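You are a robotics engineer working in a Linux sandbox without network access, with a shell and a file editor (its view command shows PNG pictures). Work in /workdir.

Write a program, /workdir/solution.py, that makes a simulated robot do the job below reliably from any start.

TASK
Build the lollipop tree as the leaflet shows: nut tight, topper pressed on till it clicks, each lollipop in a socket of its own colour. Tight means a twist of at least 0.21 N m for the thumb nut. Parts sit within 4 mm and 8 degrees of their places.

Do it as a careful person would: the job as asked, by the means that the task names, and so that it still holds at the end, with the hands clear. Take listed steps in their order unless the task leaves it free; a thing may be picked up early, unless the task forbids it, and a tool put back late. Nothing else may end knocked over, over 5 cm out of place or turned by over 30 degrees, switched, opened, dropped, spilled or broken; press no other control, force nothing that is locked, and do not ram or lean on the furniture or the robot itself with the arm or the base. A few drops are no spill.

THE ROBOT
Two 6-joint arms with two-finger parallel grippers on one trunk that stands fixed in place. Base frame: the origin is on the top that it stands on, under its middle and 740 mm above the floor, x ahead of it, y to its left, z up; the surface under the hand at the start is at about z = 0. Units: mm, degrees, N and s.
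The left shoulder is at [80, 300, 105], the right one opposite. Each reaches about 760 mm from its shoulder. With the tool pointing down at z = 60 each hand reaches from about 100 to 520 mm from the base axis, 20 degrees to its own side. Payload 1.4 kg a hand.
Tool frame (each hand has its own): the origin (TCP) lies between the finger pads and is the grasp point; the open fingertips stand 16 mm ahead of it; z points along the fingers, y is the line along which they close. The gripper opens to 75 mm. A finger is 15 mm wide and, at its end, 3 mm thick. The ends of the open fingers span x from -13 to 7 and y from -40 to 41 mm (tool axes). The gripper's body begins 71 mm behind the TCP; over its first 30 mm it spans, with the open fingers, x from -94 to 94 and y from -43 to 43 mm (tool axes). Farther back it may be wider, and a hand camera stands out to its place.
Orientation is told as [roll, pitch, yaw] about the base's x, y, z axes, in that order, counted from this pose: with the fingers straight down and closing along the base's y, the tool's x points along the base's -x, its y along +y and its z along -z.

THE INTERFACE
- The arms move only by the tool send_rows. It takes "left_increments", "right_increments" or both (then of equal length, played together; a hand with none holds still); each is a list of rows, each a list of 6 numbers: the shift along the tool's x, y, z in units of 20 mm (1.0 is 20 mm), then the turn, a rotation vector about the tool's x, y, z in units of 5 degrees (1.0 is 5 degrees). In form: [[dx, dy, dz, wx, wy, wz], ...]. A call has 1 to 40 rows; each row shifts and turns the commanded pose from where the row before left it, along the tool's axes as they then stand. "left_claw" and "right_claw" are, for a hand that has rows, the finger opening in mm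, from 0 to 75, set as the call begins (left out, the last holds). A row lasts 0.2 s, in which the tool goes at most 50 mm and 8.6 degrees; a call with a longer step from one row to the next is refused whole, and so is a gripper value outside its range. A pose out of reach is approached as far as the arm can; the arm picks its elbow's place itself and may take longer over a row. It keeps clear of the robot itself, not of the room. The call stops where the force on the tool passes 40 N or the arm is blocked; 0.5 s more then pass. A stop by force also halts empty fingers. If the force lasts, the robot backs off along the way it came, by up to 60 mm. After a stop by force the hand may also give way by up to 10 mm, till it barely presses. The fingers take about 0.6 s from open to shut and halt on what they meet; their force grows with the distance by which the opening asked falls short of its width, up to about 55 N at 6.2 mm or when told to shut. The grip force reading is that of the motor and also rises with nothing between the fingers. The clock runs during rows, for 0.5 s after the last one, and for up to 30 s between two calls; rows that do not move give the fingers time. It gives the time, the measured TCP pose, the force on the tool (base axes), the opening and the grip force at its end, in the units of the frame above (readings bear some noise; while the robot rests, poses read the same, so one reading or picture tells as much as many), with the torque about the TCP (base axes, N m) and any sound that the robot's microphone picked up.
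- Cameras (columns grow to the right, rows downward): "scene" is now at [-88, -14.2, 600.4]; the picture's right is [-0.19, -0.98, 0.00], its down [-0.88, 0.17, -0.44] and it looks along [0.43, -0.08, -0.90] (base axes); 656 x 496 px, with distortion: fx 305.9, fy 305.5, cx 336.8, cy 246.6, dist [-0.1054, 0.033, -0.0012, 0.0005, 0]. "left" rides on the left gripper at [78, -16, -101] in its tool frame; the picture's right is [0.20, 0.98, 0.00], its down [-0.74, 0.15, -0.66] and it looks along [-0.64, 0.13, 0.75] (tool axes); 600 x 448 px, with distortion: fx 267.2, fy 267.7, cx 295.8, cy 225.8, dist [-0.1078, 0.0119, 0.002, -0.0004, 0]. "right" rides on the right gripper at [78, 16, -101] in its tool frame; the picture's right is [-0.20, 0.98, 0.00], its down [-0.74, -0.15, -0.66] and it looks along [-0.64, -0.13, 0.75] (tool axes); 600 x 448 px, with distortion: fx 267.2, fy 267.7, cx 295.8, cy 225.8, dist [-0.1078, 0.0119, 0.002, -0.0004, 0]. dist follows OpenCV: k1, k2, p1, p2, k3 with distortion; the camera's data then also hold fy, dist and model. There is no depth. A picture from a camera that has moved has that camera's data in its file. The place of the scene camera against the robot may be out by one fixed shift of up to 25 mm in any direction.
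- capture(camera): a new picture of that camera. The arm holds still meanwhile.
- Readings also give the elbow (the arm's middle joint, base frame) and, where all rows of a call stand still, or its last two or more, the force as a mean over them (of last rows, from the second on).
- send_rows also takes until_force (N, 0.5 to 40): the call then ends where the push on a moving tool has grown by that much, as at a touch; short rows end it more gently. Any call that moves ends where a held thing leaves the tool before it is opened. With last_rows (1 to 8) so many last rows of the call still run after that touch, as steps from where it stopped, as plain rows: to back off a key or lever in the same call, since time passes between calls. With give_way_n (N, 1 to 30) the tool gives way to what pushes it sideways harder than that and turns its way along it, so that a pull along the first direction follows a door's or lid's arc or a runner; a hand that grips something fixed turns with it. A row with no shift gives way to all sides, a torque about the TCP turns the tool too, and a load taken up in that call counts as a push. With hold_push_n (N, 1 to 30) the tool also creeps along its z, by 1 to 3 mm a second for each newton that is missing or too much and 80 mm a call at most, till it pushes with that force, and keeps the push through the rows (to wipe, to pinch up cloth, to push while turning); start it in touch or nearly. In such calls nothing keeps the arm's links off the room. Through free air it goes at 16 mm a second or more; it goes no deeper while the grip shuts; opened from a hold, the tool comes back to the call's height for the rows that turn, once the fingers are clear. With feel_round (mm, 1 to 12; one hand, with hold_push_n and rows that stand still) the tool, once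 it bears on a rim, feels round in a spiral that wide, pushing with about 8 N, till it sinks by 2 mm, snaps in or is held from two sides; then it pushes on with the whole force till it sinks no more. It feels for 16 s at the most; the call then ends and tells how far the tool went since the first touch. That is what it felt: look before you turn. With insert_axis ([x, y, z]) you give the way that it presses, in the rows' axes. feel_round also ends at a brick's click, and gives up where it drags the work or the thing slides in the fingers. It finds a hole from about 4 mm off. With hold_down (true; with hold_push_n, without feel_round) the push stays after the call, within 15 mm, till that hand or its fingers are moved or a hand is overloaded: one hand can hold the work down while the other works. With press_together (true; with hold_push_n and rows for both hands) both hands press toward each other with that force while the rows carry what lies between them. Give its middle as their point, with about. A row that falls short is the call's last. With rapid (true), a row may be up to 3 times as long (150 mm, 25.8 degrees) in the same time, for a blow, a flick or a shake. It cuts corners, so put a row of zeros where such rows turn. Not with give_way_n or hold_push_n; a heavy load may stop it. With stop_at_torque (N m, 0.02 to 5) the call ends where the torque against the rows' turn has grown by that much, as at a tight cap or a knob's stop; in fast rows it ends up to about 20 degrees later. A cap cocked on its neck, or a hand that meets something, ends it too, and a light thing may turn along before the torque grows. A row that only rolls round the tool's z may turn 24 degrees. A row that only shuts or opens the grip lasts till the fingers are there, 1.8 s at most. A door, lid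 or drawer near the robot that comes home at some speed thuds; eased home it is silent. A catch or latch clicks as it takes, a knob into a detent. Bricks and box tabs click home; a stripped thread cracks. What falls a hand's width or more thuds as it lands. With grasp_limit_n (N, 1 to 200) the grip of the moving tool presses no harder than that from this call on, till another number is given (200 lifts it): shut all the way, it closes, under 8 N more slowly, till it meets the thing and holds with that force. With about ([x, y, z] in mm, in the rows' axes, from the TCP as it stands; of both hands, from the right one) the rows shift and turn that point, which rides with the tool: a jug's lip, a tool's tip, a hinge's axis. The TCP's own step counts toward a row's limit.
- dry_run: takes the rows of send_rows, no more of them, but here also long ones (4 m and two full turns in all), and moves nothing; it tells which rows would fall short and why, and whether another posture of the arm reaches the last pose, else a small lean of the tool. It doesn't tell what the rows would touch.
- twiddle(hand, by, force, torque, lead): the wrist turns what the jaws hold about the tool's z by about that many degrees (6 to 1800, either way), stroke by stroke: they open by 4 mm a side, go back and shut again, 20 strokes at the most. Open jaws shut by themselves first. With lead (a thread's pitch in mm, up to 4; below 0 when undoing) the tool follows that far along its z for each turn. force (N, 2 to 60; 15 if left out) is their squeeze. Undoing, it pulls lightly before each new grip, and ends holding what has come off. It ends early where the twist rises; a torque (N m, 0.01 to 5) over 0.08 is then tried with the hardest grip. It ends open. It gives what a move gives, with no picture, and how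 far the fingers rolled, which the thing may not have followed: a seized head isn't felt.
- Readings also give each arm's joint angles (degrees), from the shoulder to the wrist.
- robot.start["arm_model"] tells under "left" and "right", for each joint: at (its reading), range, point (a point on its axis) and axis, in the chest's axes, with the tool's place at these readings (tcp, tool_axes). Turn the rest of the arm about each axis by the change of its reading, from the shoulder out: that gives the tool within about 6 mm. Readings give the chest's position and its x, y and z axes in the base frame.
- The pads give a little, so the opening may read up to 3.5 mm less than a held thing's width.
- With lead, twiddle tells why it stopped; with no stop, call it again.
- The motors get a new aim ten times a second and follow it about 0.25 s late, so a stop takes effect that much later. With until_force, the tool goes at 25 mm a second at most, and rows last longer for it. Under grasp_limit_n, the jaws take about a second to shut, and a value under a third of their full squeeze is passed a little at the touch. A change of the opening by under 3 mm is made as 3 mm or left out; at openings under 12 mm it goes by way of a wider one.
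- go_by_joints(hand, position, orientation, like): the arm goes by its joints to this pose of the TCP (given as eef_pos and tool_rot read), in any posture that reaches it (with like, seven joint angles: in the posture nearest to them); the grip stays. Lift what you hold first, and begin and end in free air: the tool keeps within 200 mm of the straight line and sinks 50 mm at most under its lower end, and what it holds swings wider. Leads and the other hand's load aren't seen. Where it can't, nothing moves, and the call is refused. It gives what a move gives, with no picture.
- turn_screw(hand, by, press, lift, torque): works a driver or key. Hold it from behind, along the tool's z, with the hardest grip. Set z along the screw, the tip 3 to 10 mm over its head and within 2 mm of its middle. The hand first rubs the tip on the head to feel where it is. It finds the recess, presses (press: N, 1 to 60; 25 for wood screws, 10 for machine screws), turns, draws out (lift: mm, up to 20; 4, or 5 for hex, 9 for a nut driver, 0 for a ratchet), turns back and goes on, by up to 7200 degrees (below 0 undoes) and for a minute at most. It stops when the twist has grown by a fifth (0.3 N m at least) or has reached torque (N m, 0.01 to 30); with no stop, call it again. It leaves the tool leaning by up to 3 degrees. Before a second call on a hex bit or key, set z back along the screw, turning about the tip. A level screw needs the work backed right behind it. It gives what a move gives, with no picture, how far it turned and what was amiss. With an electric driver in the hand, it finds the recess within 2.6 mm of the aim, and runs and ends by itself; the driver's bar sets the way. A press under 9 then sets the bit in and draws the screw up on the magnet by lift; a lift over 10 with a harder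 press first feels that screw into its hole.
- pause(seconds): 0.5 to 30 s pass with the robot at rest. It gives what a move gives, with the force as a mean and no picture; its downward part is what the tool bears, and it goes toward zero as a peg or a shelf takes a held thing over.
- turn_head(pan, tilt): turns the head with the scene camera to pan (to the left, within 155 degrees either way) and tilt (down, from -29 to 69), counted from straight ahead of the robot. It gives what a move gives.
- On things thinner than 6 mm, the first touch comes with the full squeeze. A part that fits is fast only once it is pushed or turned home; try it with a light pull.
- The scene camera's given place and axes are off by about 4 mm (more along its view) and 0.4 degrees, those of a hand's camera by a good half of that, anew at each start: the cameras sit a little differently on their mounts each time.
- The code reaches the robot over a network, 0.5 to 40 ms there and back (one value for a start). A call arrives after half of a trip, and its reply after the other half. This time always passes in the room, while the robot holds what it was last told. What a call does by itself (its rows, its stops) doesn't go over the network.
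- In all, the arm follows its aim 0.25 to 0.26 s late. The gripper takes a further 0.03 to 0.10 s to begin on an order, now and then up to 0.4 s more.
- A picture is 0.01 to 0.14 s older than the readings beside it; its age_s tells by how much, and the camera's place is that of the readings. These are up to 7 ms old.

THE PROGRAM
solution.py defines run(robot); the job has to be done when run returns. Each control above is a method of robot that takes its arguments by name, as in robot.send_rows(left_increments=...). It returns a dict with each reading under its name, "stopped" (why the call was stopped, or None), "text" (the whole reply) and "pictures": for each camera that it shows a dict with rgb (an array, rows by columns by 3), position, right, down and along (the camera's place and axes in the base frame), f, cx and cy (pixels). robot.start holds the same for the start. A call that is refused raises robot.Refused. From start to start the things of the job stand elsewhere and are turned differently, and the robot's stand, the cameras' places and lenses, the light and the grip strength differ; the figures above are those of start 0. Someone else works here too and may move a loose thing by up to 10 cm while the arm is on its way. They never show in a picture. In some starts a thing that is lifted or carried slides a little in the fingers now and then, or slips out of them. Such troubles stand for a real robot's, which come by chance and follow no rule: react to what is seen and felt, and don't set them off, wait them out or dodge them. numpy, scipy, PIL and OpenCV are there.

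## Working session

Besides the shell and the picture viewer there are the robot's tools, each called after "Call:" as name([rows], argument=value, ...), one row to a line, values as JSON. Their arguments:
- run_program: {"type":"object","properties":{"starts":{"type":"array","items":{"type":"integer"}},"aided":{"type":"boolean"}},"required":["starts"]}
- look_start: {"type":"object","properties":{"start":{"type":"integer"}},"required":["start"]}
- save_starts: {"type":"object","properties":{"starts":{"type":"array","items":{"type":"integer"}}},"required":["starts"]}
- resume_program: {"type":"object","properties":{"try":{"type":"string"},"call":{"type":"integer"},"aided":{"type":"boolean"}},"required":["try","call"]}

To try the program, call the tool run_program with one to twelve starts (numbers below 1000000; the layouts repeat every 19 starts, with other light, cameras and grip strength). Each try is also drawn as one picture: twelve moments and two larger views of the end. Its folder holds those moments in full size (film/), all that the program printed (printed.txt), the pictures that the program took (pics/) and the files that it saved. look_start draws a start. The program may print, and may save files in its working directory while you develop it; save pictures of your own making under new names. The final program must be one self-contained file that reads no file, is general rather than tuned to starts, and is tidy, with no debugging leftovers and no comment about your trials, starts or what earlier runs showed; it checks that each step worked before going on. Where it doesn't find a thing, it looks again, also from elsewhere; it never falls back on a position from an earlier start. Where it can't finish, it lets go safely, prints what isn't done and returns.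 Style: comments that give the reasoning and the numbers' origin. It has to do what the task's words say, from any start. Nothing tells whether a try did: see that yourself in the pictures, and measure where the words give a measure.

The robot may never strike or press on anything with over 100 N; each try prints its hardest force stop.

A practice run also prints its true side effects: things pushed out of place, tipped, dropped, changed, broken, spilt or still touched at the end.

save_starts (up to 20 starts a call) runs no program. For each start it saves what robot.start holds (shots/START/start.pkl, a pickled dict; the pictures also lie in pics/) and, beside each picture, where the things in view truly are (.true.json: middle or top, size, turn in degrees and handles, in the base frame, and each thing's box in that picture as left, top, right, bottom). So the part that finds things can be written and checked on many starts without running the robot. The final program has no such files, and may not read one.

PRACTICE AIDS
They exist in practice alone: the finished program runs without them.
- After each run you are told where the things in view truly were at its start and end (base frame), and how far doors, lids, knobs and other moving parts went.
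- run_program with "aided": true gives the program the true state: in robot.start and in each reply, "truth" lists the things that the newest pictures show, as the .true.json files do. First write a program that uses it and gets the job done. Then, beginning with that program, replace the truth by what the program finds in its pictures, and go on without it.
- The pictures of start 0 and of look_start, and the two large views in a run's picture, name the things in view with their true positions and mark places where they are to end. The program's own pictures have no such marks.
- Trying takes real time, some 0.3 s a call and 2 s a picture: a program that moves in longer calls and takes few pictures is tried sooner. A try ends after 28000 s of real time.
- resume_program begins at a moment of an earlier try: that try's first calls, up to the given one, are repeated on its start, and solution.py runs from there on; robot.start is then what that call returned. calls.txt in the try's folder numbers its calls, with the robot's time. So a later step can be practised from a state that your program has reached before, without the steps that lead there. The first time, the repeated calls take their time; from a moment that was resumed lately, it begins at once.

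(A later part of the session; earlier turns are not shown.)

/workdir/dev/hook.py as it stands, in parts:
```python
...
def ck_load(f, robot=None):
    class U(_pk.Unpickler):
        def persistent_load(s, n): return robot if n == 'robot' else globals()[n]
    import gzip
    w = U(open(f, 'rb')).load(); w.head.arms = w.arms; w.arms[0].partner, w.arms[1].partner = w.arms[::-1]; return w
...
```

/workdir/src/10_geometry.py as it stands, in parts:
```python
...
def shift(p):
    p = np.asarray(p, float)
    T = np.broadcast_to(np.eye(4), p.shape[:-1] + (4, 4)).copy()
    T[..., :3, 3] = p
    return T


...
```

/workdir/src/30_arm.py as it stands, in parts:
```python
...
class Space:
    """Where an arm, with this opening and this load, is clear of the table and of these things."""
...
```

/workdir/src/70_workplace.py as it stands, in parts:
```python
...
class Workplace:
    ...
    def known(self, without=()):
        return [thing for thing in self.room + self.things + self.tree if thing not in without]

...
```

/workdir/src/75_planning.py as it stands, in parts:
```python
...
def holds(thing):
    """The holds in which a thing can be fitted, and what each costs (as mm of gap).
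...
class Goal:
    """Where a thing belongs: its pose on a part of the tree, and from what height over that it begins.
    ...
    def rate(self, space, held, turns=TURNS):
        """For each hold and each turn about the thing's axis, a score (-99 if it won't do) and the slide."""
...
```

Call:
resume_program(try="069_start49", call=216, aided=true)

```text
start 49: the program ran to its end; ended at 450 s after 2 calls; force stops 0; side effects: none; picture: runs/073_start49/film.png
truly, at the start (base frame, mm): short sleeve middle [390.0, -58.0, 11.0], turned 7.0 degrees; long sleeve middle [481.0, -52.0, 23.0], turned 132.0 degrees; large tier middle [258.0, 0.0, 15.0], turned 1.0 degrees; small tier middle [297.0, -347.0, 15.0], turned -87.0 degrees; red lollipop middle [514.0, 291.0, 9.0], turned 0.0 degrees; yellow lollipop middle [297.0, -656.0, 9.0], turned -85.0 degrees; red lollipop middle [345.0, -439.0, 9.0], turned 95.0 degrees; yellow lollipop middle [453.0, 68.0, 9.0], turned -86.0 degrees; red lollipop middle [492.0, -260.0, 13.0], turned -51.0 degrees; red lollipop middle [412.0, 148.0, 9.0], turned 24.0 degrees; yellow lollipop middle [220.0, 129.0, 9.0], turned -40.0 degrees; green lollipop middle [170.0, -153.0, 9.0], turned 179.0 degrees; purple lollipop middle [175.0, 200.0, 23.0], turned 129.0 degrees; orange lollipop middle [486.0, -612.0, 9.0], turned -147.0 degrees; green lollipop middle [602.0, 106.0, 9.0], turned -90.0 degrees; purple lollipop middle [166.0, -510.0, 9.0], turned -143.0 degrees
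truly, at the end (base frame, mm): large tier middle [312.0, -175.0, 59.0], turned 88.0 degrees; small tier middle [312.0, -175.0, 120.0], turned 89.0 degrees; red lollipop middle [514.0, 291.0, 9.0], turned 0.0 degrees; red lollipop middle [345.0, -439.0, 9.0], turned 95.0 degrees; yellow lollipop middle [453.0, 68.0, 9.0], turned -86.0 degrees; red lollipop middle [492.0, -259.0, 11.0], turned -50.0 degrees; red lollipop middle [412.0, 148.0, 9.0], turned 24.0 degrees; yellow lollipop middle [220.0, 129.0, 9.0], turned -40.0 degrees; green lollipop middle [170.0, -153.0, 9.0], turned 179.0 degrees; purple lollipop middle [175.0, 200.0, 23.0], turned 129.0 degrees; orange lollipop middle [486.0, -612.0, 9.0], turned -147.0 degrees; green lollipop middle [602.0, 106.0, 9.0], turned -90.0 degrees; orange lollipop middle [539.0, -457.0, 9.0], turned -28.0 degrees; thumb nut middle [312.0, -175.0, 128.0], turned -74.0 degrees; pink topper middle [391.0, -336.0, 18.0], turned 160.0 degrees; stand foot middle [312.0, -175.0, 76.0], turned -90.0 degrees
[{'name': 'thumb nut', 'centre': [312.0, -175.0, 128.0], 'size': [33.0, 33.0, 14.0], 'yaw': -74.0, 'tilt': 180, 'foot_top_z': [121.0, 135.0]}]
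[{'name': 'thumb nut', 'centre': [312.0, -175.0, 128.0], 'size': [33.0, 33.0, 14.0], 'yaw': -74.0, 'tilt': 180, 'foot_top_z': [121.0, 135.0]}]
```

```bash
cd /workdir; grep -n "^def \|^class " src/60_fitting.py src/65_finding.py; sed -n '/^def laid_flat/,/^def belief/p' src/60_fitting.py src/65_finding.py; cat dev/lib.py | head -40
```

```text
src/60_fitting.py:16:def tint(rgb):
src/60_fitting.py:21:def likeness(tints, colour):
src/60_fitting.py:29:def contrast(inside, outside, colour):
src/60_fitting.py:42:def outline(solid, eye, spacing):
src/60_fitting.py:64:def hidden(points, view, things):
src/60_fitting.py:81:class Edges:
src/60_fitting.py:132:class Fit:
src/65_finding.py:14:def table_colour(view):
src/65_finding.py:21:def stands_out(rgb, tints, colour, table):
src/65_finding.py:31:def from_above(views, colours, z):
src/65_finding.py:48:def stencil(half, radius, yaw=0.0, rim=12.0):
src/65_finding.py:57:def best_place(shares, half, radius=0.0, yaws=(0,), rim=12.0, allowed=True):
src/65_finding.py:68:def nearest_views(views, point, most=6):
src/65_finding.py:73:def turn_by_sockets(tier, views, most):
src/65_finding.py:83:def sphere_of_directions(n):
src/65_finding.py:92:def stick_scores(thing, views, directions):
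src/65_finding.py:111:def laid_flat(thing):
src/65_finding.py:123:def rests(thing):
src/65_finding.py:128:def borne(thing, others):
src/65_finding.py:136:def best_of(found):
src/65_finding.py:140:def fits_by_halves(thing, views, others):
src/65_finding.py:150:def fit_stalked(thing, views, others):
src/65_finding.py:169:def fit_ring(thing, middle, views, others):
src/65_finding.py:192:def band_scores(thing, views, others, directions):
src/65_finding.py:205:def side_scores(thing, view, others, swings, width):
src/65_finding.py:230:def fit_stalk(thing, views, others, grip=0 * Y):
src/65_finding.py:261:def refit(thing, views, others, reaches=(5, 2.5, 1.2)):
src/65_finding.py:271:def belief(thing, fit):
src/65_finding.py:284:def turn_by_hole(tier, views):
src/65_finding.py:292:def spot_large(thing, views, known, allowed):
src/65_finding.py:314:def find_large(thing, views, known, allowed):
src/65_finding.py:334:def colour_leads(colours, heights, views, allowed):
src/65_finding.py:346:def accounted_for(colour, point, views, things):
src/65_finding.py:354:def has_room(thing, others):
src/65_finding.py:360:def find_small(wanted, views, known, allowed):
def laid_flat(thing):
    """The pose in which a thing would rest on the table, with its place and heading as they are."""
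    if thing.kind in RINGS and abs(thing.axis[2]) < 0.7:
        return shift([*thing.place[:2], width_of(thing) / 2]) @ turn(2, bearing(thing.axis)) @ turn(1, 90)
    if thing.kind not in STALKED:
        return shift(thing.place * [1, 1, 0]) @ turn(2, bearing(thing.pose[:3, 0]))
    # It lies on the band round its ball, which stands 0.5 mm proud, and on its other end.
    last, height = thing.solids[-1], thing.solids[0].skin + 0.5
    dip = np.degrees(np.arcsin((height - last.radius - last.flare) / length_of(thing)))
    return shift([*thing.place[:2], height]) @ turn(2, bearing(thing.axis)) @ turn(1, 90 + dip)


def rests(thing):
    flat = laid_flat(thing)
    return abs(flat[2, 3] - thing.place[2]) < 4 and angle(flat[:3, 2], thing.axis) < 5


def borne(thing, others):
    """Whether the table or another thing bears it. Parts of larger things may pass for one that hangs in the air."""
    if rests(thing) or (thing.kind in STALKED and abs(thing.place[2] - width_of(thing) / 2) < 4):
        return True
    balls, bearers = load_balls(thing), [other for other in others if other.kind not in ("leaflet", "wall")]
    return Obstacles(bearers).gap(balls[None, :, :3], balls[:, 3])[0] < 4


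def best_of(found):
    return max(found, key=lambda one: one[0])


def fits_by_halves(thing, views, others):
    """Beliefs and poses from three guesses along the stalk.

    The white band halves the ball, and either half may pass for the whole.
    """
    guesses = thing.pose @ shift(np.outer((0, -0.7, 0.7), thing.solids[0].skin * Z))
    fits = [refit(thing.at(guess), views, others, (3.5, 1.5)) for guess in guesses]
    return [(belief(thing, fit), fit.pose) for fit in fits]


def fit_stalked(thing, views, others):
    """How sure, and in what pose, the views show a lollipop or the topper whose ball's place is roughly known."""
    radius = thing.solids[0].skin
    low = thing.place[2] < radius + 7
    alone = Thing("ball", thing.solids[:1], shift([*thing.place[:2], radius + 0.5]) if low else thing.pose)
    fit = Fit(alone, views, (6, 6, 1 if low else 12, 1, 1, 1), (6, 2), others)
    if fit.quality < 0.1:
        return 0.0, fit.pose
    thing = thing.at(fit.pose)
    tip = thing.place[2] + DIRECTIONS[:, 2] * length_of(thing) - thing.solids[-1].extent[0] * (thing.place[2] < 40)
    possible = (tip > -4) & (tip < thing.place[2] + 40)  # not through the table, nor steeply up
    scores = stick_scores(thing, views, DIRECTIONS[possible]) + 0.05 * (tip[possible] < 3)
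    found = fits_by_halves(thing.at(pointing(thing.place, DIRECTIONS[possible][scores.argmax()])), views, others)
    if thing.place[2] > 45 and best_of(found)[0] < 0.6:  # on a white tier, only its band tells where the stalk is
        axis = DIRECTIONS[band_scores(thing, views, others, DIRECTIONS).argmax()]
        found += [fit_stalk(thing.at(pointing(thing.place, way * axis)), views[:4], others) for way in (-1, 1)]
    return best_of([(sure - 0.4 * (not borne(thing.at(pose), others)), pose) for sure, pose in found])


def fit_ring(thing, middle, views, others):
    """The same for a sleeve or the nut whose middle is roughly known: standing, or else lying or leaning any way."""
    def posed(axis):
        return thing.at(pointing(middle - axis * HEIGHTS[thing.kind] / 2, axis))

    def fit_from(axis, views):
        if middle[2] < max(25, HEIGHTS[thing.kind]) and axis[2] in (0, 1):
            return refit(thing.at(laid_flat(posed(axis))), views, others, (8, 3, 1.2))
        rough = Fit(posed(axis), views, (6, 6, 10, 20, 20, 20), (9, 5), others)
        return refit(thing.at(rough.pose), views, others, (3, 1.2))

    def judged(fit):
        return belief(thing, fit) - 0.4 * (not borne(thing.at(fit.pose), others)), fit.pose

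    upright = judged(fit_from(Z, views))
    if upright[0] > 0.7:
        return upright
    axes = [*heading(np.arange(0, 180, 30)), *unit(heading(np.arange(0, 360, 60)) + Z)]
    best = max([fit_from(axis, views[:3]) for axis in axes], key=lambda fit: fit.quality)
    sure, pose = judged(refit(thing.at(best.pose), views, others))
    return best_of([upright, (sure - 0.15, pose)])  # with all that freedom, a shape fits something more easily


def band_scores(thing, views, others, directions):
    """From 0 to 1, how well the white band round the ball lies square to each direction."""
    radius, sums, total = thing.solids[0].skin, 0, 20.0
    for view in views:
        normals = DIRECTIONS[::6][DIRECTIONS[::6] @ unit(view.eye - thing.place) > 0.3]
        points = thing.place + radius * normals
        shown = view.sees(points) & ~hidden(points, view, others)
        pale = 1 - likeness(tint(view.colours(points[shown])), thing.colour)
        band = np.clip((0.21 - np.abs(directions @ normals[shown].T)) / 0.1 + 0.5, 0, 1)  # it is 0.42 radii wide
        sums, total = sums + band @ pale, total + band.sum(1)
    return sums / total


def side_scores(thing, view, others, swings, width):
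    """How well the stalk shows if it is swung about the line of sight by each of these angles, and at how many points.

    It is even along its length and has edges, of any kind, on both sides; they are read this far to
    either side. Its upper end may lie up to 2 mm beside the ball's middle, which isn't known better.
    """
    along = np.linspace(thing.solids[0].skin + 3, length_of(thing) - 1, 24)[:, None]
    distances = np.array([solid.distance(Z * along + 30 * X) for solid in thing.solids[1:]])
    radius = 30 - distances.min(0)[:, None]
    white = np.array([solid.colour == "white" for solid in thing.solids[1:]])[distances.argmin(0)]
    shown, sight = ~hidden(thing.place + thing.axis * along, view, others), unit(thing.place - view.eye)
    axes = Rotation.from_rotvec(sight * swings[:, None], degrees=True).apply(thing.axis)[:, None]
    across, beside = unit(np.cross(sight, axes)), np.arange(-2, 3.0)[:, None]
    middles = thing.place + axes * along + across * (1 - along / length_of(thing)) * beside[..., None, None]
    sides = [np.clip(norm(np.log((view.colours(middles + side * across * (radius - width)) + 6)
                                 / (view.colours(middles + side * across * (radius + width)) + 6))) / 0.3, 0, 1)
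             for side in (-1, 1)]
    rgb = view.colours(middles)
    even = 1 / (1 + (norm(np.diff(np.log(rgb + 6), axis=-2, prepend=np.log(rgb[..., :1, :] + 6))) / 0.3) ** 2)
    pale = np.clip(2 - np.hypot(tint(rgb)[0] - 0.08, tint(rgb)[1] - 0.14) / 0.25, 0, 1)  # the table tints it
    look = np.where(white, even * pale, likeness(tint(rgb), thing.colour))
    scores = ((np.minimum(*sides) + np.mean(sides, 0)) / 2 * look * shown * view.sees(middles)).sum(-1)
    return (scores - 0.3 * beside**2).max(0), (shown & view.sees(thing.place + thing.axis * along)).sum()


def fit_stalk(thing, views, others, grip=0 * Y):
    """How sure, and in what pose, the views show a lollipop or the topper whose ball is known to a few millimetres.

    On the tree a white stalk shows against white, lighter or darker. So the ball is placed by its
    colour, and the stalk is then swung about it till both its sides lie on edges. The band is too
    coarse to measure by, but keeps the stalk off the edges of other things. What the views leave
    open stays as it was known; in a hand, the stalk hardly swings toward the line of the grip.
    """
    loose = 3 if len(views) > 1 else 1.5  # one view tells the ball's distance badly
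    fit = Fit(Thing("ball", thing.solids[:1], thing.pose), views, (loose, loose, loose, 1, 1, 1), (6, 2.5, 1.2), others)
    thing, known, best_band = thing.at(shift(fit.pose[:3, 3] - thing.place) @ thing.pose), thing.axis, 0
    for step, n, width in ((2.0, 40, 1.2), (0.8, 12, 1.2), (0.2, 9, 0.6)):  # degrees, steps to either side, mm
        turns = step * (np.indices((2 * n + 1,) * 2).reshape(2, -1).T - n) @ np.array(square_to(thing.axis))
        directions, sides, points = Rotation.from_rotvec(turns, degrees=True).apply(thing.axis), 0, 0
        for view in views:
            flat = np.cross(unit(thing.place - view.eye), np.r_[[thing.axis], directions])
            swings = angle(flat[0], flat[1:]) * np.sign(directions @ flat[0])
            tried = np.linspace(swings.min(), swings.max(), 6 * n + 1)
            scores, count = side_scores(thing, view, others, tried, width)
            sides = sides + np.interp(swings, tried, ndimage.maximum_filter1d(scores, 3 if step > 1 else 1))
            points += count
        bands = band_scores(thing, views, others, directions)
        best_band = max(best_band, bands.max())
        evidence = sides + 60 * np.minimum(bands - best_band + 0.04, 0)  # counted in points of the stalk
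        scores = (evidence - 0.8 * np.log1p((angle(directions, known) / 2) ** 2)
                  - np.log1p(((directions - known) @ grip / 0.04) ** 2))
        weights = np.maximum(scores - scores.max() + 0.5, 0) * (angle(directions, directions[scores.argmax()]) < 2)
        thing.pose = frame(thing.place, weights @ directions, thing.pose[:3, 0])
    return min(fit.quality / 0.7, 1.3 * evidence[scores.argmax()] / max(points, 12)), thing.pose


def refit(thing, views, others, reaches=(5, 2.5, 1.2)):
    """Fits a thing from near its pose, held to the table if it rests on that."""
    if not rests(thing):
        fit = Fit(thing, views, (4, 4, 2, 3, 3, 5), reaches, others)
        if not rests(thing.at(fit.pose)):
            return fit
        thing = thing.at(fit.pose)
    return Fit(thing.at(laid_flat(thing)), views, RESTING, reaches, others)


def belief(thing, fit):
import glob,pickle,time,sys,os
for _f in sorted(glob.glob('/workdir/src/*.py')): exec(compile(open(_f).read(),_f,'exec'))
np.set_printoptions(linewidth=200,suppress=True,precision=2)
def readlog(run):
    run=run if '/' in run else '/workdir/runs/'+run
    L=pickle.load(open(run+'/log.pkl','rb')); files=sorted(glob.glob(run+'/pics/*.png'),key=lambda f:int(os.path.basename(f).split('_')[0]))
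    for c in L[0][2]['pictures']: L[0][2]['pictures'][c]['file']=f'{run}/pics/000_{c}.png'
    files=[f for f in files if not os.path.basename(f).startswith('000')]
    for n,kw,r in L[1:]:
        for c in (r.get('pictures') or {}):
            f=files.pop(0); assert f.endswith(c+'.png'),(f,c); r['pictures'][c]['file']=f
    return L
def pic(p): return dict(p,rgb=cv2.imread(p['file'])[...,::-1].copy())
class _R: pass
def survey(run,cal=True):
    L=readlog(run); R=_R(); R.start=L[0][2]; arms=[Arm(R,n) for n in('left','right')]; V=[];S=[];head=Head(R);truth={}
    for n,kw,r in L[1:]:
        if n=='capture':
            c=kw['camera']
            if c=='scene': S.append(View(pic(r['pictures'][c]),head))
            else: V.append(View(pic(r['pictures'][c]),arms[c=='right']))
        else:
            for a in arms: a.note(r)
        for t in r.get('truth') or []: truth[(t['name'],)+tuple(t['centre'])]=t
    return arms,head,V,S,list(truth.values())
def centre(t): return t.place+t.axis*{'lollipop':32.4,'short sleeve':11,'long sleeve':22.5,'large tier':15,'small tier':15}.get(t.kind,0)
def versus(things,T):
    E=[]
    for t in things:
        c=[np.array(u['centre'])-centre(t) for u in T if u['name']==t.name]
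        if c and min(norm(np.array(c)))<25: E.append(np.r_[centre(t),-min(c,key=norm)])
    return np.array(E)
def rigid(E):
    A=np.c_[np.r_[np.c_[np.ones(len(E)),np.zeros(len(E)),-E[:,1],E[:,0]],np.c_[np.zeros(len(E)),np.ones(len(E)),E[:,0],E[:,1]]]]; b=np.r_[E[:,3],E[:,4]]; w=np.ones(len(b))
    for _ in range(5): s=np.linalg.lstsq(A*w[:,None],b*w,rcond=None)[0]; w=1/np.sqrt(1+(A@s-b)**2)
    return s*[1,1,57.3,1000],np.median(abs(A@s-b))
def make(kind,colour,pose,h):
    t={'lollipop':lambda:lollipop(colour),'topper':topper,'nut':nut,'base':base,'leaflet':leaflet,'rack':lambda:rack(192 if h>85 else 144)}.get(kind,lambda:(tier if 'tier' in kind else sleeve)(kind))()
    return t.at(pose)
def save(rows,f='/tmp/a.png'):
```

```bash
cd /workdir && cat src/60_fitting.py; sed -n '/^def find_small/,$p' src/65_finding.py | head -120
```

```text
# ----------------------------------------------------------------------------------------------
# Laying a thing's shape over pictures
# ----------------------------------------------------------------------------------------------

# Each colour as a stretch in the plane of log(red / green) and log(green / blue), from its look in
# glare to its look in shade, and half the stretch's width. Lights and cameras shift it by 0.06.
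COLOURS = {"red": ((0.65, 0.02), (1.6, 0.3), 0.24), "orange": ((0.68, 0.7), (0.72, 1.6), 0.2),
           "yellow": ((0.15, 0.85), (0.2, 1.9), 0.2), "brass": ((0.26, 0.9), (0.42, 1.7), 0.24),
           "green": ((-0.45, 0.55), (-0.8, 1.05), 0.24), "purple": ((0.25, -0.35), (0.6, -0.9), 0.2),
           "pink": ((0.5, -0.24), (0.85, -0.26), 0.18), "wood": ((0.16, 0.18), (0.34, 0.42), 0.12),
           "white": ((0.0, 0.0), (0.06, 0.1), 0.17), "pine": ((0.26, 0.42), (0.45, 0.65), 0.13)}


def tint(rgb):
    logs = np.log(rgb.astype(np.float32) + 6)  # the 6 keeps the grain of dark pixels from counting as colour
    return logs[..., 0] - logs[..., 1], logs[..., 1] - logs[..., 2]


def likeness(tints, colour):
    """From 0 to 1, how well tints match a colour."""
    (a, b), (far_a, far_b), width = COLOURS[colour]
    a, b, da, db = tints[0] - a, tints[1] - b, far_a - a, far_b - b
    along = np.clip((a * da + b * db) / (da * da + db * db), 0, 1)
    return np.clip(2 - 1.5 * np.hypot(a - along * da, b - along * db) / width, 0, 1)


def contrast(inside, outside, colour):
    """From 0 to 1, how much two colours look like the two sides of the edge of a thing of this colour."""
    if colour == "steel":  # it has any look but that of the red base behind it
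        return contrast(outside, inside, "red")
    own = likeness(tint(inside), colour)
    if colour in ("white", "pine"):  # pale things differ from the table more in brightness than in tint
        channel = 2 if colour == "white" else 1
        return own * np.clip(np.log((inside[..., channel] + 6) / (outside[..., channel] + 6)) / 0.3, 0, 1)
    if colour == "brass":  # where it mirrors a lamp, the picture is burnt out, at 225 or more
        own = np.maximum(own, np.clip((inside[..., 1] - np.maximum(215, outside[..., 1] + 50)) / 10, 0, 1))
    return np.clip(own - likeness(tint(outside), colour), 0, 1)


def outline(solid, eye, spacing):
    """Points on a solid's outline as seen from the eye, with outward directions; in the thing's frame."""
    middle = solid.pose[:3, 3]
    ahead, distance = unit(middle - eye), norm(middle - eye)
    across = np.array(square_to(ahead))
    if solid.corners is None:
        n = max(12, int(2 * np.pi * solid.skin / spacing))
        out, lean = ring(1, 0, n)[:, :2] @ across, solid.skin / distance
        return middle + solid.skin * (out * np.sqrt(1 - lean**2) - ahead * lean), out
    rays = solid.corners - eye
    flat = rays @ across.T / np.maximum(rays @ ahead, 1)[:, None] * distance
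    hull = cv2.convexHull(flat.astype(np.float32), returnPoints=False)[:, 0]
    hull = np.r_[hull, hull[0]]
    length = np.r_[0, np.cumsum(norm(np.diff(flat[hull], axis=0)))]
    n = int(np.clip(length[-1] / spacing, 12, 70))
    where = np.interp((np.arange(n) + 0.5) / n * length[-1], length, np.arange(len(hull)))
    a, b = solid.corners[hull[where.astype(int)]], solid.corners[hull[where.astype(int) + 1]]
    points = a + (b - a) * (where % 1)[:, None]
    out = unit(np.cross(b - a, points - eye))
    return points, out * np.sign(np.sum(out * (points - middle), 1))[:, None]


def hidden(points, view, things):
    """For each point, whether one of the things stands between it and the camera.

    The camera's own hand is in view.free, and the trunk's padded shape is too generous to tell by.
    """
    rays = view.eye - points
    steps = np.r_[1.5:20:2.5, 20:70:5, 70:norm(rays).max():9]
    way = points[:, None] + unit(rays)[:, None] * np.minimum(steps, norm(rays)[:, None])[..., None]
    low, high, covered = way.min((0, 1)), way.max((0, 1)), np.zeros(len(points), bool)
    for thing in [*things, *view.links]:
        a, b = thing.bounds()
        if thing.name not in (view.owner.name, "trunk") and (a < high).all() and (b > low).all():
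            near = np.nonzero(((way > a) & (way < b)).all(-1))
            covered[near[0][thing.distance(way[near]) < -0.2]] = True
    return covered


class Edges:
    """A thing's outline in one view, and where the picture shows an edge near each point of it."""

    def __init__(self, thing, view, reach, others):
        self.view, eye = view, carry(inverse(thing.pose), [view.eye])[0]
        scale = view.scale(thing.place)
        spacing = max(1.5, 2.5 / scale)  # mm; points nearer than 2.5 px would tell the same
        pieces = [(k, *outline(solid, eye, spacing)) for k, solid in enumerate(thing.solids) if solid.colour]
        solid = np.concatenate([np.full(len(points), k) for k, points, _ in pieces])
        points, out = (np.concatenate([piece[k] for piece in pieces]) for k in (1, 2))
        placed, beside = carry(thing.pose, points), carry(thing.pose, points + 0.5 * out)
        shown = view.sees(placed)
        if shown.any():
            shown[shown] = ~hidden(beside[shown], view, [thing, *others])
        self.solid, self.points = solid[shown], points[shown]
        pixels = view.pixels(placed[shown])
        tangent = unit(view.pixels(placed + np.cross(beside - placed, unit(placed - view.eye)))[shown] - pixels)
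        self.normal = tangent[:, ::-1] * [1, -1]
        self.normal *= np.sign(np.sum(self.normal * (view.pixels(beside[shown]) - pixels), 1))[:, None]
        self.pixels, self.strength = pixels, np.zeros(len(pixels))
        if len(pixels):
            self.search(thing, max(1.5, reach * scale), scale)

    def search(self, thing, reach, scale):
        """Colours are read every half pixel across the outline, and compared 2 px to either side."""
        n = int(np.ceil(2 * reach))
        offsets = np.arange(-n - 4, n + 5) / 2
        across = self.pixels[:, None] + self.normal[:, None] * offsets[:, None]
        rgb, free = sample(self.view.rgb, across).astype(np.float32), sample(self.view.free, across, False)
        inside, outside, score = rgb[:, :-8].copy(), rgb[:, 8:], np.zeros((len(rgb), 2 * n + 1))
        for k in np.unique(self.solid):
            solid, mine = thing.solids[k], self.solid == k
            if solid.corners is not None and solid.radius and solid.radius * scale < 2.5:
                inside[mine] = rgb[mine, 2:-6]  # a thin rod is narrower than that
            score[mine] = contrast(inside[mine], outside[mine], solid.colour)
        # The edge lies where the colour changes fastest from the inner one to the outer one.
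        slope = np.sum((rgb[:, 3:-5] - rgb[:, 5:-3]) * unit(inside - outside), -1)
        score *= free[:, :-8] * free[:, 8:]
        best = (score * np.sqrt(np.maximum(slope, 0)) / (1 + (offsets[4:-4] / reach) ** 2 / 2)).argmax(1)
        rows = np.arange(len(rgb))
        way = unit(inside[rows, best] - outside[rows, best])
        near = best[:, None] + np.arange(1, 8)
        drop = np.maximum(-np.diff(np.sum(rgb[rows[:, None], near] * way[:, None], -1)), 0) ** 2 + 1e-6
        found = np.sum(drop * (offsets[near[:, :-1]] + 0.25), 1) / drop.sum(1)
        self.pixels = self.pixels + self.normal * found[:, None]
        self.strength = score[rows, best] * np.clip(slope[rows, best] / 6, 0, 1)

    def misses(self, pose):
        return np.sum((self.view.pixels(carry(pose, self.points)) - self.pixels) * self.normal, 1)


class Fit:
    """The pose at which a thing's outline best meets the edges in some views.

    spread tells how far the present pose may be out: mm along and degrees about the given axes,
    through the thing's origin. share is, for each solid, the part of its visible outline that was
    found, and count the number of outline points that it rests on; quality is that part for the whole.
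    The edges are sought within each of the reaches (mm) in turn.
    """

    def __init__(self, thing, views, spread, reaches=(5, 2.5, 1.2), others=(), axes=np.eye(4)):
        about = shift(thing.place) @ frame(np.zeros(3), axes[:3, 2], axes[:3, 0])
        rest, spread, x = inverse(about) @ thing.pose, np.array(spread, float), np.zeros(6)

        def posed(x):
            return about @ pose_of(x * spread) @ rest

        for reach in reaches:
            edges = [Edges(thing.at(posed(x)), view, reach, others) for view in views]

            def misses(x):
                pose = posed(x)
                return joined(e.misses(pose) for e in edges)

            strength = joined(e.strength for e in edges)
            # Neighbouring points share their errors, so a view counts as 25 of them at the most.
            weight = joined(e.strength * min(1, 5 / np.sqrt(e.strength.sum() + 1)) for e in edges)
            wide = joined(np.full(len(e.points), reach * e.view.scale(thing.place)) for e in edges)
            for narrowing in (0.6, 0.35, 0.2):  # edges of other things fade out as the tolerance shrinks
                tolerance = np.maximum(0.5, wide * narrowing)
                trust = weight / tolerance / np.sqrt(1 + (misses(x) / tolerance) ** 2)
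                x = improved(lambda x: np.r_[trust * misses(x), x], x)
        self.pose = posed(x)
        solid = joined(e.solid for e in edges).astype(int)
        self.count = np.bincount(solid, minlength=len(thing.solids))
        met = (strength > 0.3) & (np.abs(misses(x)) < np.maximum(1.0, 0.6 * wide))
        self.share = np.bincount(solid, met, len(thing.solids)) / np.maximum(self.count, 1)
        self.quality = met.sum() / max(len(met), 1)
def find_small(wanted, views, known, allowed):
    """Looks for lollipops, sleeves, the nut and the topper; gives those found, the surest first."""
    # Such a thing lies on the table, leans on a rack or stands in one, or has fallen onto a tier.
    heights = [13, 38, 60, 84] + [122, 145] * any(thing.kind == "small tier" and thing.place[2] > 50 for thing in known)
    colours = sorted({"yellow" if thing.colour == "brass" else thing.colour for thing in wanted})
    found = []
    for colour, point in colour_leads(colours, heights, views, allowed):
        others = known + [thing for _, thing in found]
        near = nearest_views([view for view in views if view.sees(point) and not hidden(
            point + 25 * unit(view.eye - point)[None], view, others)[0]], point)
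        if not near or accounted_for(colour, point, near, others):
            continue
        guesses = []
        choice = {t.name: t for t in wanted if t.colour == colour or (t.colour, colour) == ("brass", "yellow")}
        for thing in sorted(choice.values(), key=lambda thing: thing.kind in RINGS):
            if thing.kind in STALKED:
                guesses.append((*fit_stalked(thing.at(shift(point)), near, others), thing))
                if 0.15 < guesses[-1][0] < 0.6 and point[2] < 20:  # it may have rolled between the pictures
                    sure, pose = fit_stalked(thing.at(shift(point)), near[:1], others)
                    guesses += [(sure, pose, thing)] * int(sure > 0.75 and rests(thing.at(pose)))
            elif all(guess[0] < 0.8 for guess in guesses):
                guesses.append((*fit_ring(thing, point, near, others), thing))
        guesses = [(sure, thing.at(pose)) for sure, pose, thing in guesses
                   if sure > 0.45 and has_room(thing.at(pose), others)]
        if guesses:
            found.append(best_of(guesses))
    return sorted(found, key=lambda guess: -guess[0])
```

```bash
cd /workdir && head -20 dev/dry.py; grep -h " screw " runs/061_*/log.txt runs/050_*/log.txt | awk '{print $3,$4,$5}' | sort | uniq -c; for d in runs/061_* runs/050_*; do awk '/ screw /{n=$3} / stroke /{if($4<=2.5)k++} END{printf "%d ", k*(n-1)*10}' $d/log.txt; done; echo; grep -h "sits nut" runs/061_*/log.txt | cut -c1-90
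cat > /tmp/n1.py <<'E'
exec(open('/workdir/dev/lib.py').read()); exec(open('/workdir/dev/hook.py').read())
def log(*a): pass
for f in sorted(glob.glob('/workdir/runs/061_*/ck_*_nut.pkl'))+['/workdir/runs/071_start49/ck_213_nut.pkl']:
    w=ck_load(f); w.plays=PLAYS; thing=w.tree.pop()
    goal = Goal(nut(), w.tree[0], shift(STACK_TOP * Z), STUD_TOP + 8 - STACK_TOP)
    g2=Goal(nut(), w.tree[0], shift(THREAD_TOP * Z), STUD_TOP + 4 - THREAD_TOP, (0, 12))
    held=holds(thing)[0]
    print(f.split('/')[3], w.tree[0].place)
    for arm in w.arms:
        sp=Space(arm,w.known(),42)
        print('  ',arm.name,'off',(goal.rate(sp,held)[0]>0).sum(1),'on',(g2.rate(sp,held)[0]>0).sum(1))
print(TILTS+(-52,-42,42,52))
E
python /tmp/n1.py
```

```text
"""whole plan on a surveyed layout, with a kinematic robot and perfect sight"""
exec(open('/workdir/dev/lib.py').read())
import traceback
class Fake:
    class Refused(Exception): pass
    def __init__(s,w): s.w=w; s.r=dict(w.arms[1].reply); s.T={a.name:a.read.copy() for a in w.arms}; s.width=0; s.n=0; s.r['clock']=0
    def dry_run(s,**k): EV.append(("dry",)); return {"text":""}
    def send_rows(s,**k):
        s.n+=1
        for h in s.T:
            rows=k.get(h+'_increments',[]); assert len(rows)<=40
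            for r in rows:
                r=np.array(r)*[20,20,20,5,5,5]; assert norm(r[:3])<50 and norm(r[3:])<8.6,r
                s.T[h]=s.T[h]@pose_of(r); s.r['clock']+=.2
            s.r[h+'_eef_pos']=s.T[h][:3,3].copy(); s.r[h+'_tool_rot']=Rotation.from_matrix((s.T[h]@TOOL_DOWN)[:3,:3]).as_euler('xyz',degrees=True)
            s.r[h+'_wrist_force']=[0,0,0]
            if h+'_claw' in k: s.r[h+'_opening']=k[h+'_claw'] or s.width
        s.r['stopped']=None; s.r['text']=''
        return dict(s.r)
EV=[]
      4 14 left 150.0
      1 15 left 150.0
      3 15 right 150.0
      5 16 left 150.0
      5 16 right 150.0
      3 17 left 160.0
      1 17 right 160.0
980 1120 1050 1260 750 1050 840 900 0 960 1430 800 750 1050 1170 0 1050 800 900 750 1170 1050 1040 960 
221 sits nut 61 0.51 [-0.8 -0.   1.1 -0.1 -0.  -0.4]
194 sits nut 62 0.53 [-0.8 -0.5  1.  -0.1 -0.1 -0.2]
204 sits nut 61 0.44 [ 0.7  0.1 -0.4  0.  -0.   0.2]
237 sits nut 60 0.5 [ 0.1  0.1 -0.9  0.  -0.   0.1]
207 sits nut 61 0.64 [-0.4 -0.7 -2.6 -0.1  0.  -0.2]
202 sits nut 61 0.54 [ 0.1  0.4 -0.8  0.  -0.  -0.2]
213 sits nut 60 0.75 [ 2.  -2.8 -4.6 -0.3  0.  -0.2]
197 sits nut 62 0.65 [ 1.  -2.  -3.  -0.1 -0.  -0. ]
195 sits nut 62 0.71 [ 0.8  1.9 -4.4  0.3 -0.1  0.1]
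217 sits nut 59 0.0 [0. 0. 0. 0. 0. 0.]
226 sits nut 177 0.62 [ 0.7 -0.1 -1.7  0.2 -1.  -1. ]
208 sits nut 59 0.69 [-1.1  1.4 -3.9  0.2  0.2 -0.2]
061_start133 [308.1 -79.1  -0. ]
   left off [12  6  0  0  1  3  4 14 14  0  0] on [12  7  0  0  2  4  4 14 14  5  5]
   right off [15 15 13  4  5  6  6 15 15  4  2] on [15 15 13  4  5  6  7 15 15  6  6]
061_start152 [311.2 -65.7   0. ]
   left off [12  6  0  0  2  3  4 14 14  0  0] on [12  7  0  0  2  4  4 14 14  4  5]
   right off [15 15 13  4  6  6  6 15 15  4  2] on [15 15 13  4  6  7  7 15 15  6  6]
061_start26 [308.4 125.8   0. ]
   left off [14 14 12  4  4  7  7 14 14  6  2] on [16 14 14  4  6  7  7 14 14  8  7]
   right off [ 7  0  0  0  0  0  2 13 12  0  0] on [ 8  0  0  0  0  1  2 13 12  2  3]
061_start28 [314.  125.3   0. ]
   left off [14 14 12  3  4  5  6 14 14  6  2] on [15 14 13  4  5  5  6 14 15  7  7]
   right off [ 7  0  0  0  0  0  2 13 11  0  0] on [ 7  0  0  0  0  0  2 13 11  2  4]
061_start30 [ 303.8 -174.8   -0. ]
   left off [ 0  0  0  0  0  0  0 12  8  0  0] on [ 0  0  0  0  0  0  0 12  9  1  3]
   right off [15 15 14  4  7  7  7 14 14  6  2] on [16 16 15  6  7  7  7 14 14  8  6]
061_start31 [ 310.9 -178.2    0. ]
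   left off [ 0  0  0  0  0  0  0 11  8  0  0] on [ 0  0  0  0  0  0  0 11  9  1  2]
   right off [14 14 12  4  5  5  7 14 14  5  2] on [15 14 14  4  6  7  8 14 14  7  6]
061_start35 [305.6 -73.7  -0. ]
   left off [11  5  0  0  1  2  3 14 13  0  0] on [12  7  0  0  2  2  3 14 13  4  4]
   right off [15 15 13  5  5  6  6 15 15  4  2] on [15 15 14  5  6  7  7 15 15  6  6]
061_start36 [310.2 221.4   0.1]
   left off [15 16 14  5  7  7  8 14 14  4  1] on [16 16 16  7  7  7  8 14 14  7  7]
   right off [0 0 0 0 0 0 0 8 0 0 0] on [0 0 0 0 0 0 0 8 2 0 0]
061_start42 [ 306.7 -178.     0. ]
   left off [ 0  0  0  0  0  0  0 11  8  0  0] on [ 0  0  0  0  0  0  0 11  8  1  2]
   right off [16 16 16  6  7  7  8 14 15  6  2] on [16 16 16  6  7  7  8 14 15  8  8]
061_start51 [322.1 121.4  -0.1]
   left off [13 11  6  0  4  4  5 14 14  6  2] on [13 13  7  0  4  5  6 14 14  6  6]
   right off [ 7  0  0  0  0  0  2 13 11  0  0] on [ 7  0  0  0  0  0  2 13 11  2  3]
061_start56 [303.9 116.9   0. ]
   left off [16 16 16  7  7  7  7 14 16  6  2] on [16 16 18  8  9  8  7 14 16  8  8]
   right off [ 8  0  0  0  0  1  2 13 12  0  0] on [ 8  0  0  0  0  1  2 13 12  3  3]
071_start49 [ 307.8 -169.1    0. ]
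   left off [ 0  0  0  0  0  0  0 11  9  0  0] on [ 0  0  0  0  0  0  0 11  9  2  2]
   right off [15 15 14  5  6  6  7 14 15  6  2] on [15 16 15  5  7  7  8 14 15  7  7]
(-30, -20, -12, 12, 20, 26, 32, -52, -42, 42, 52)
```

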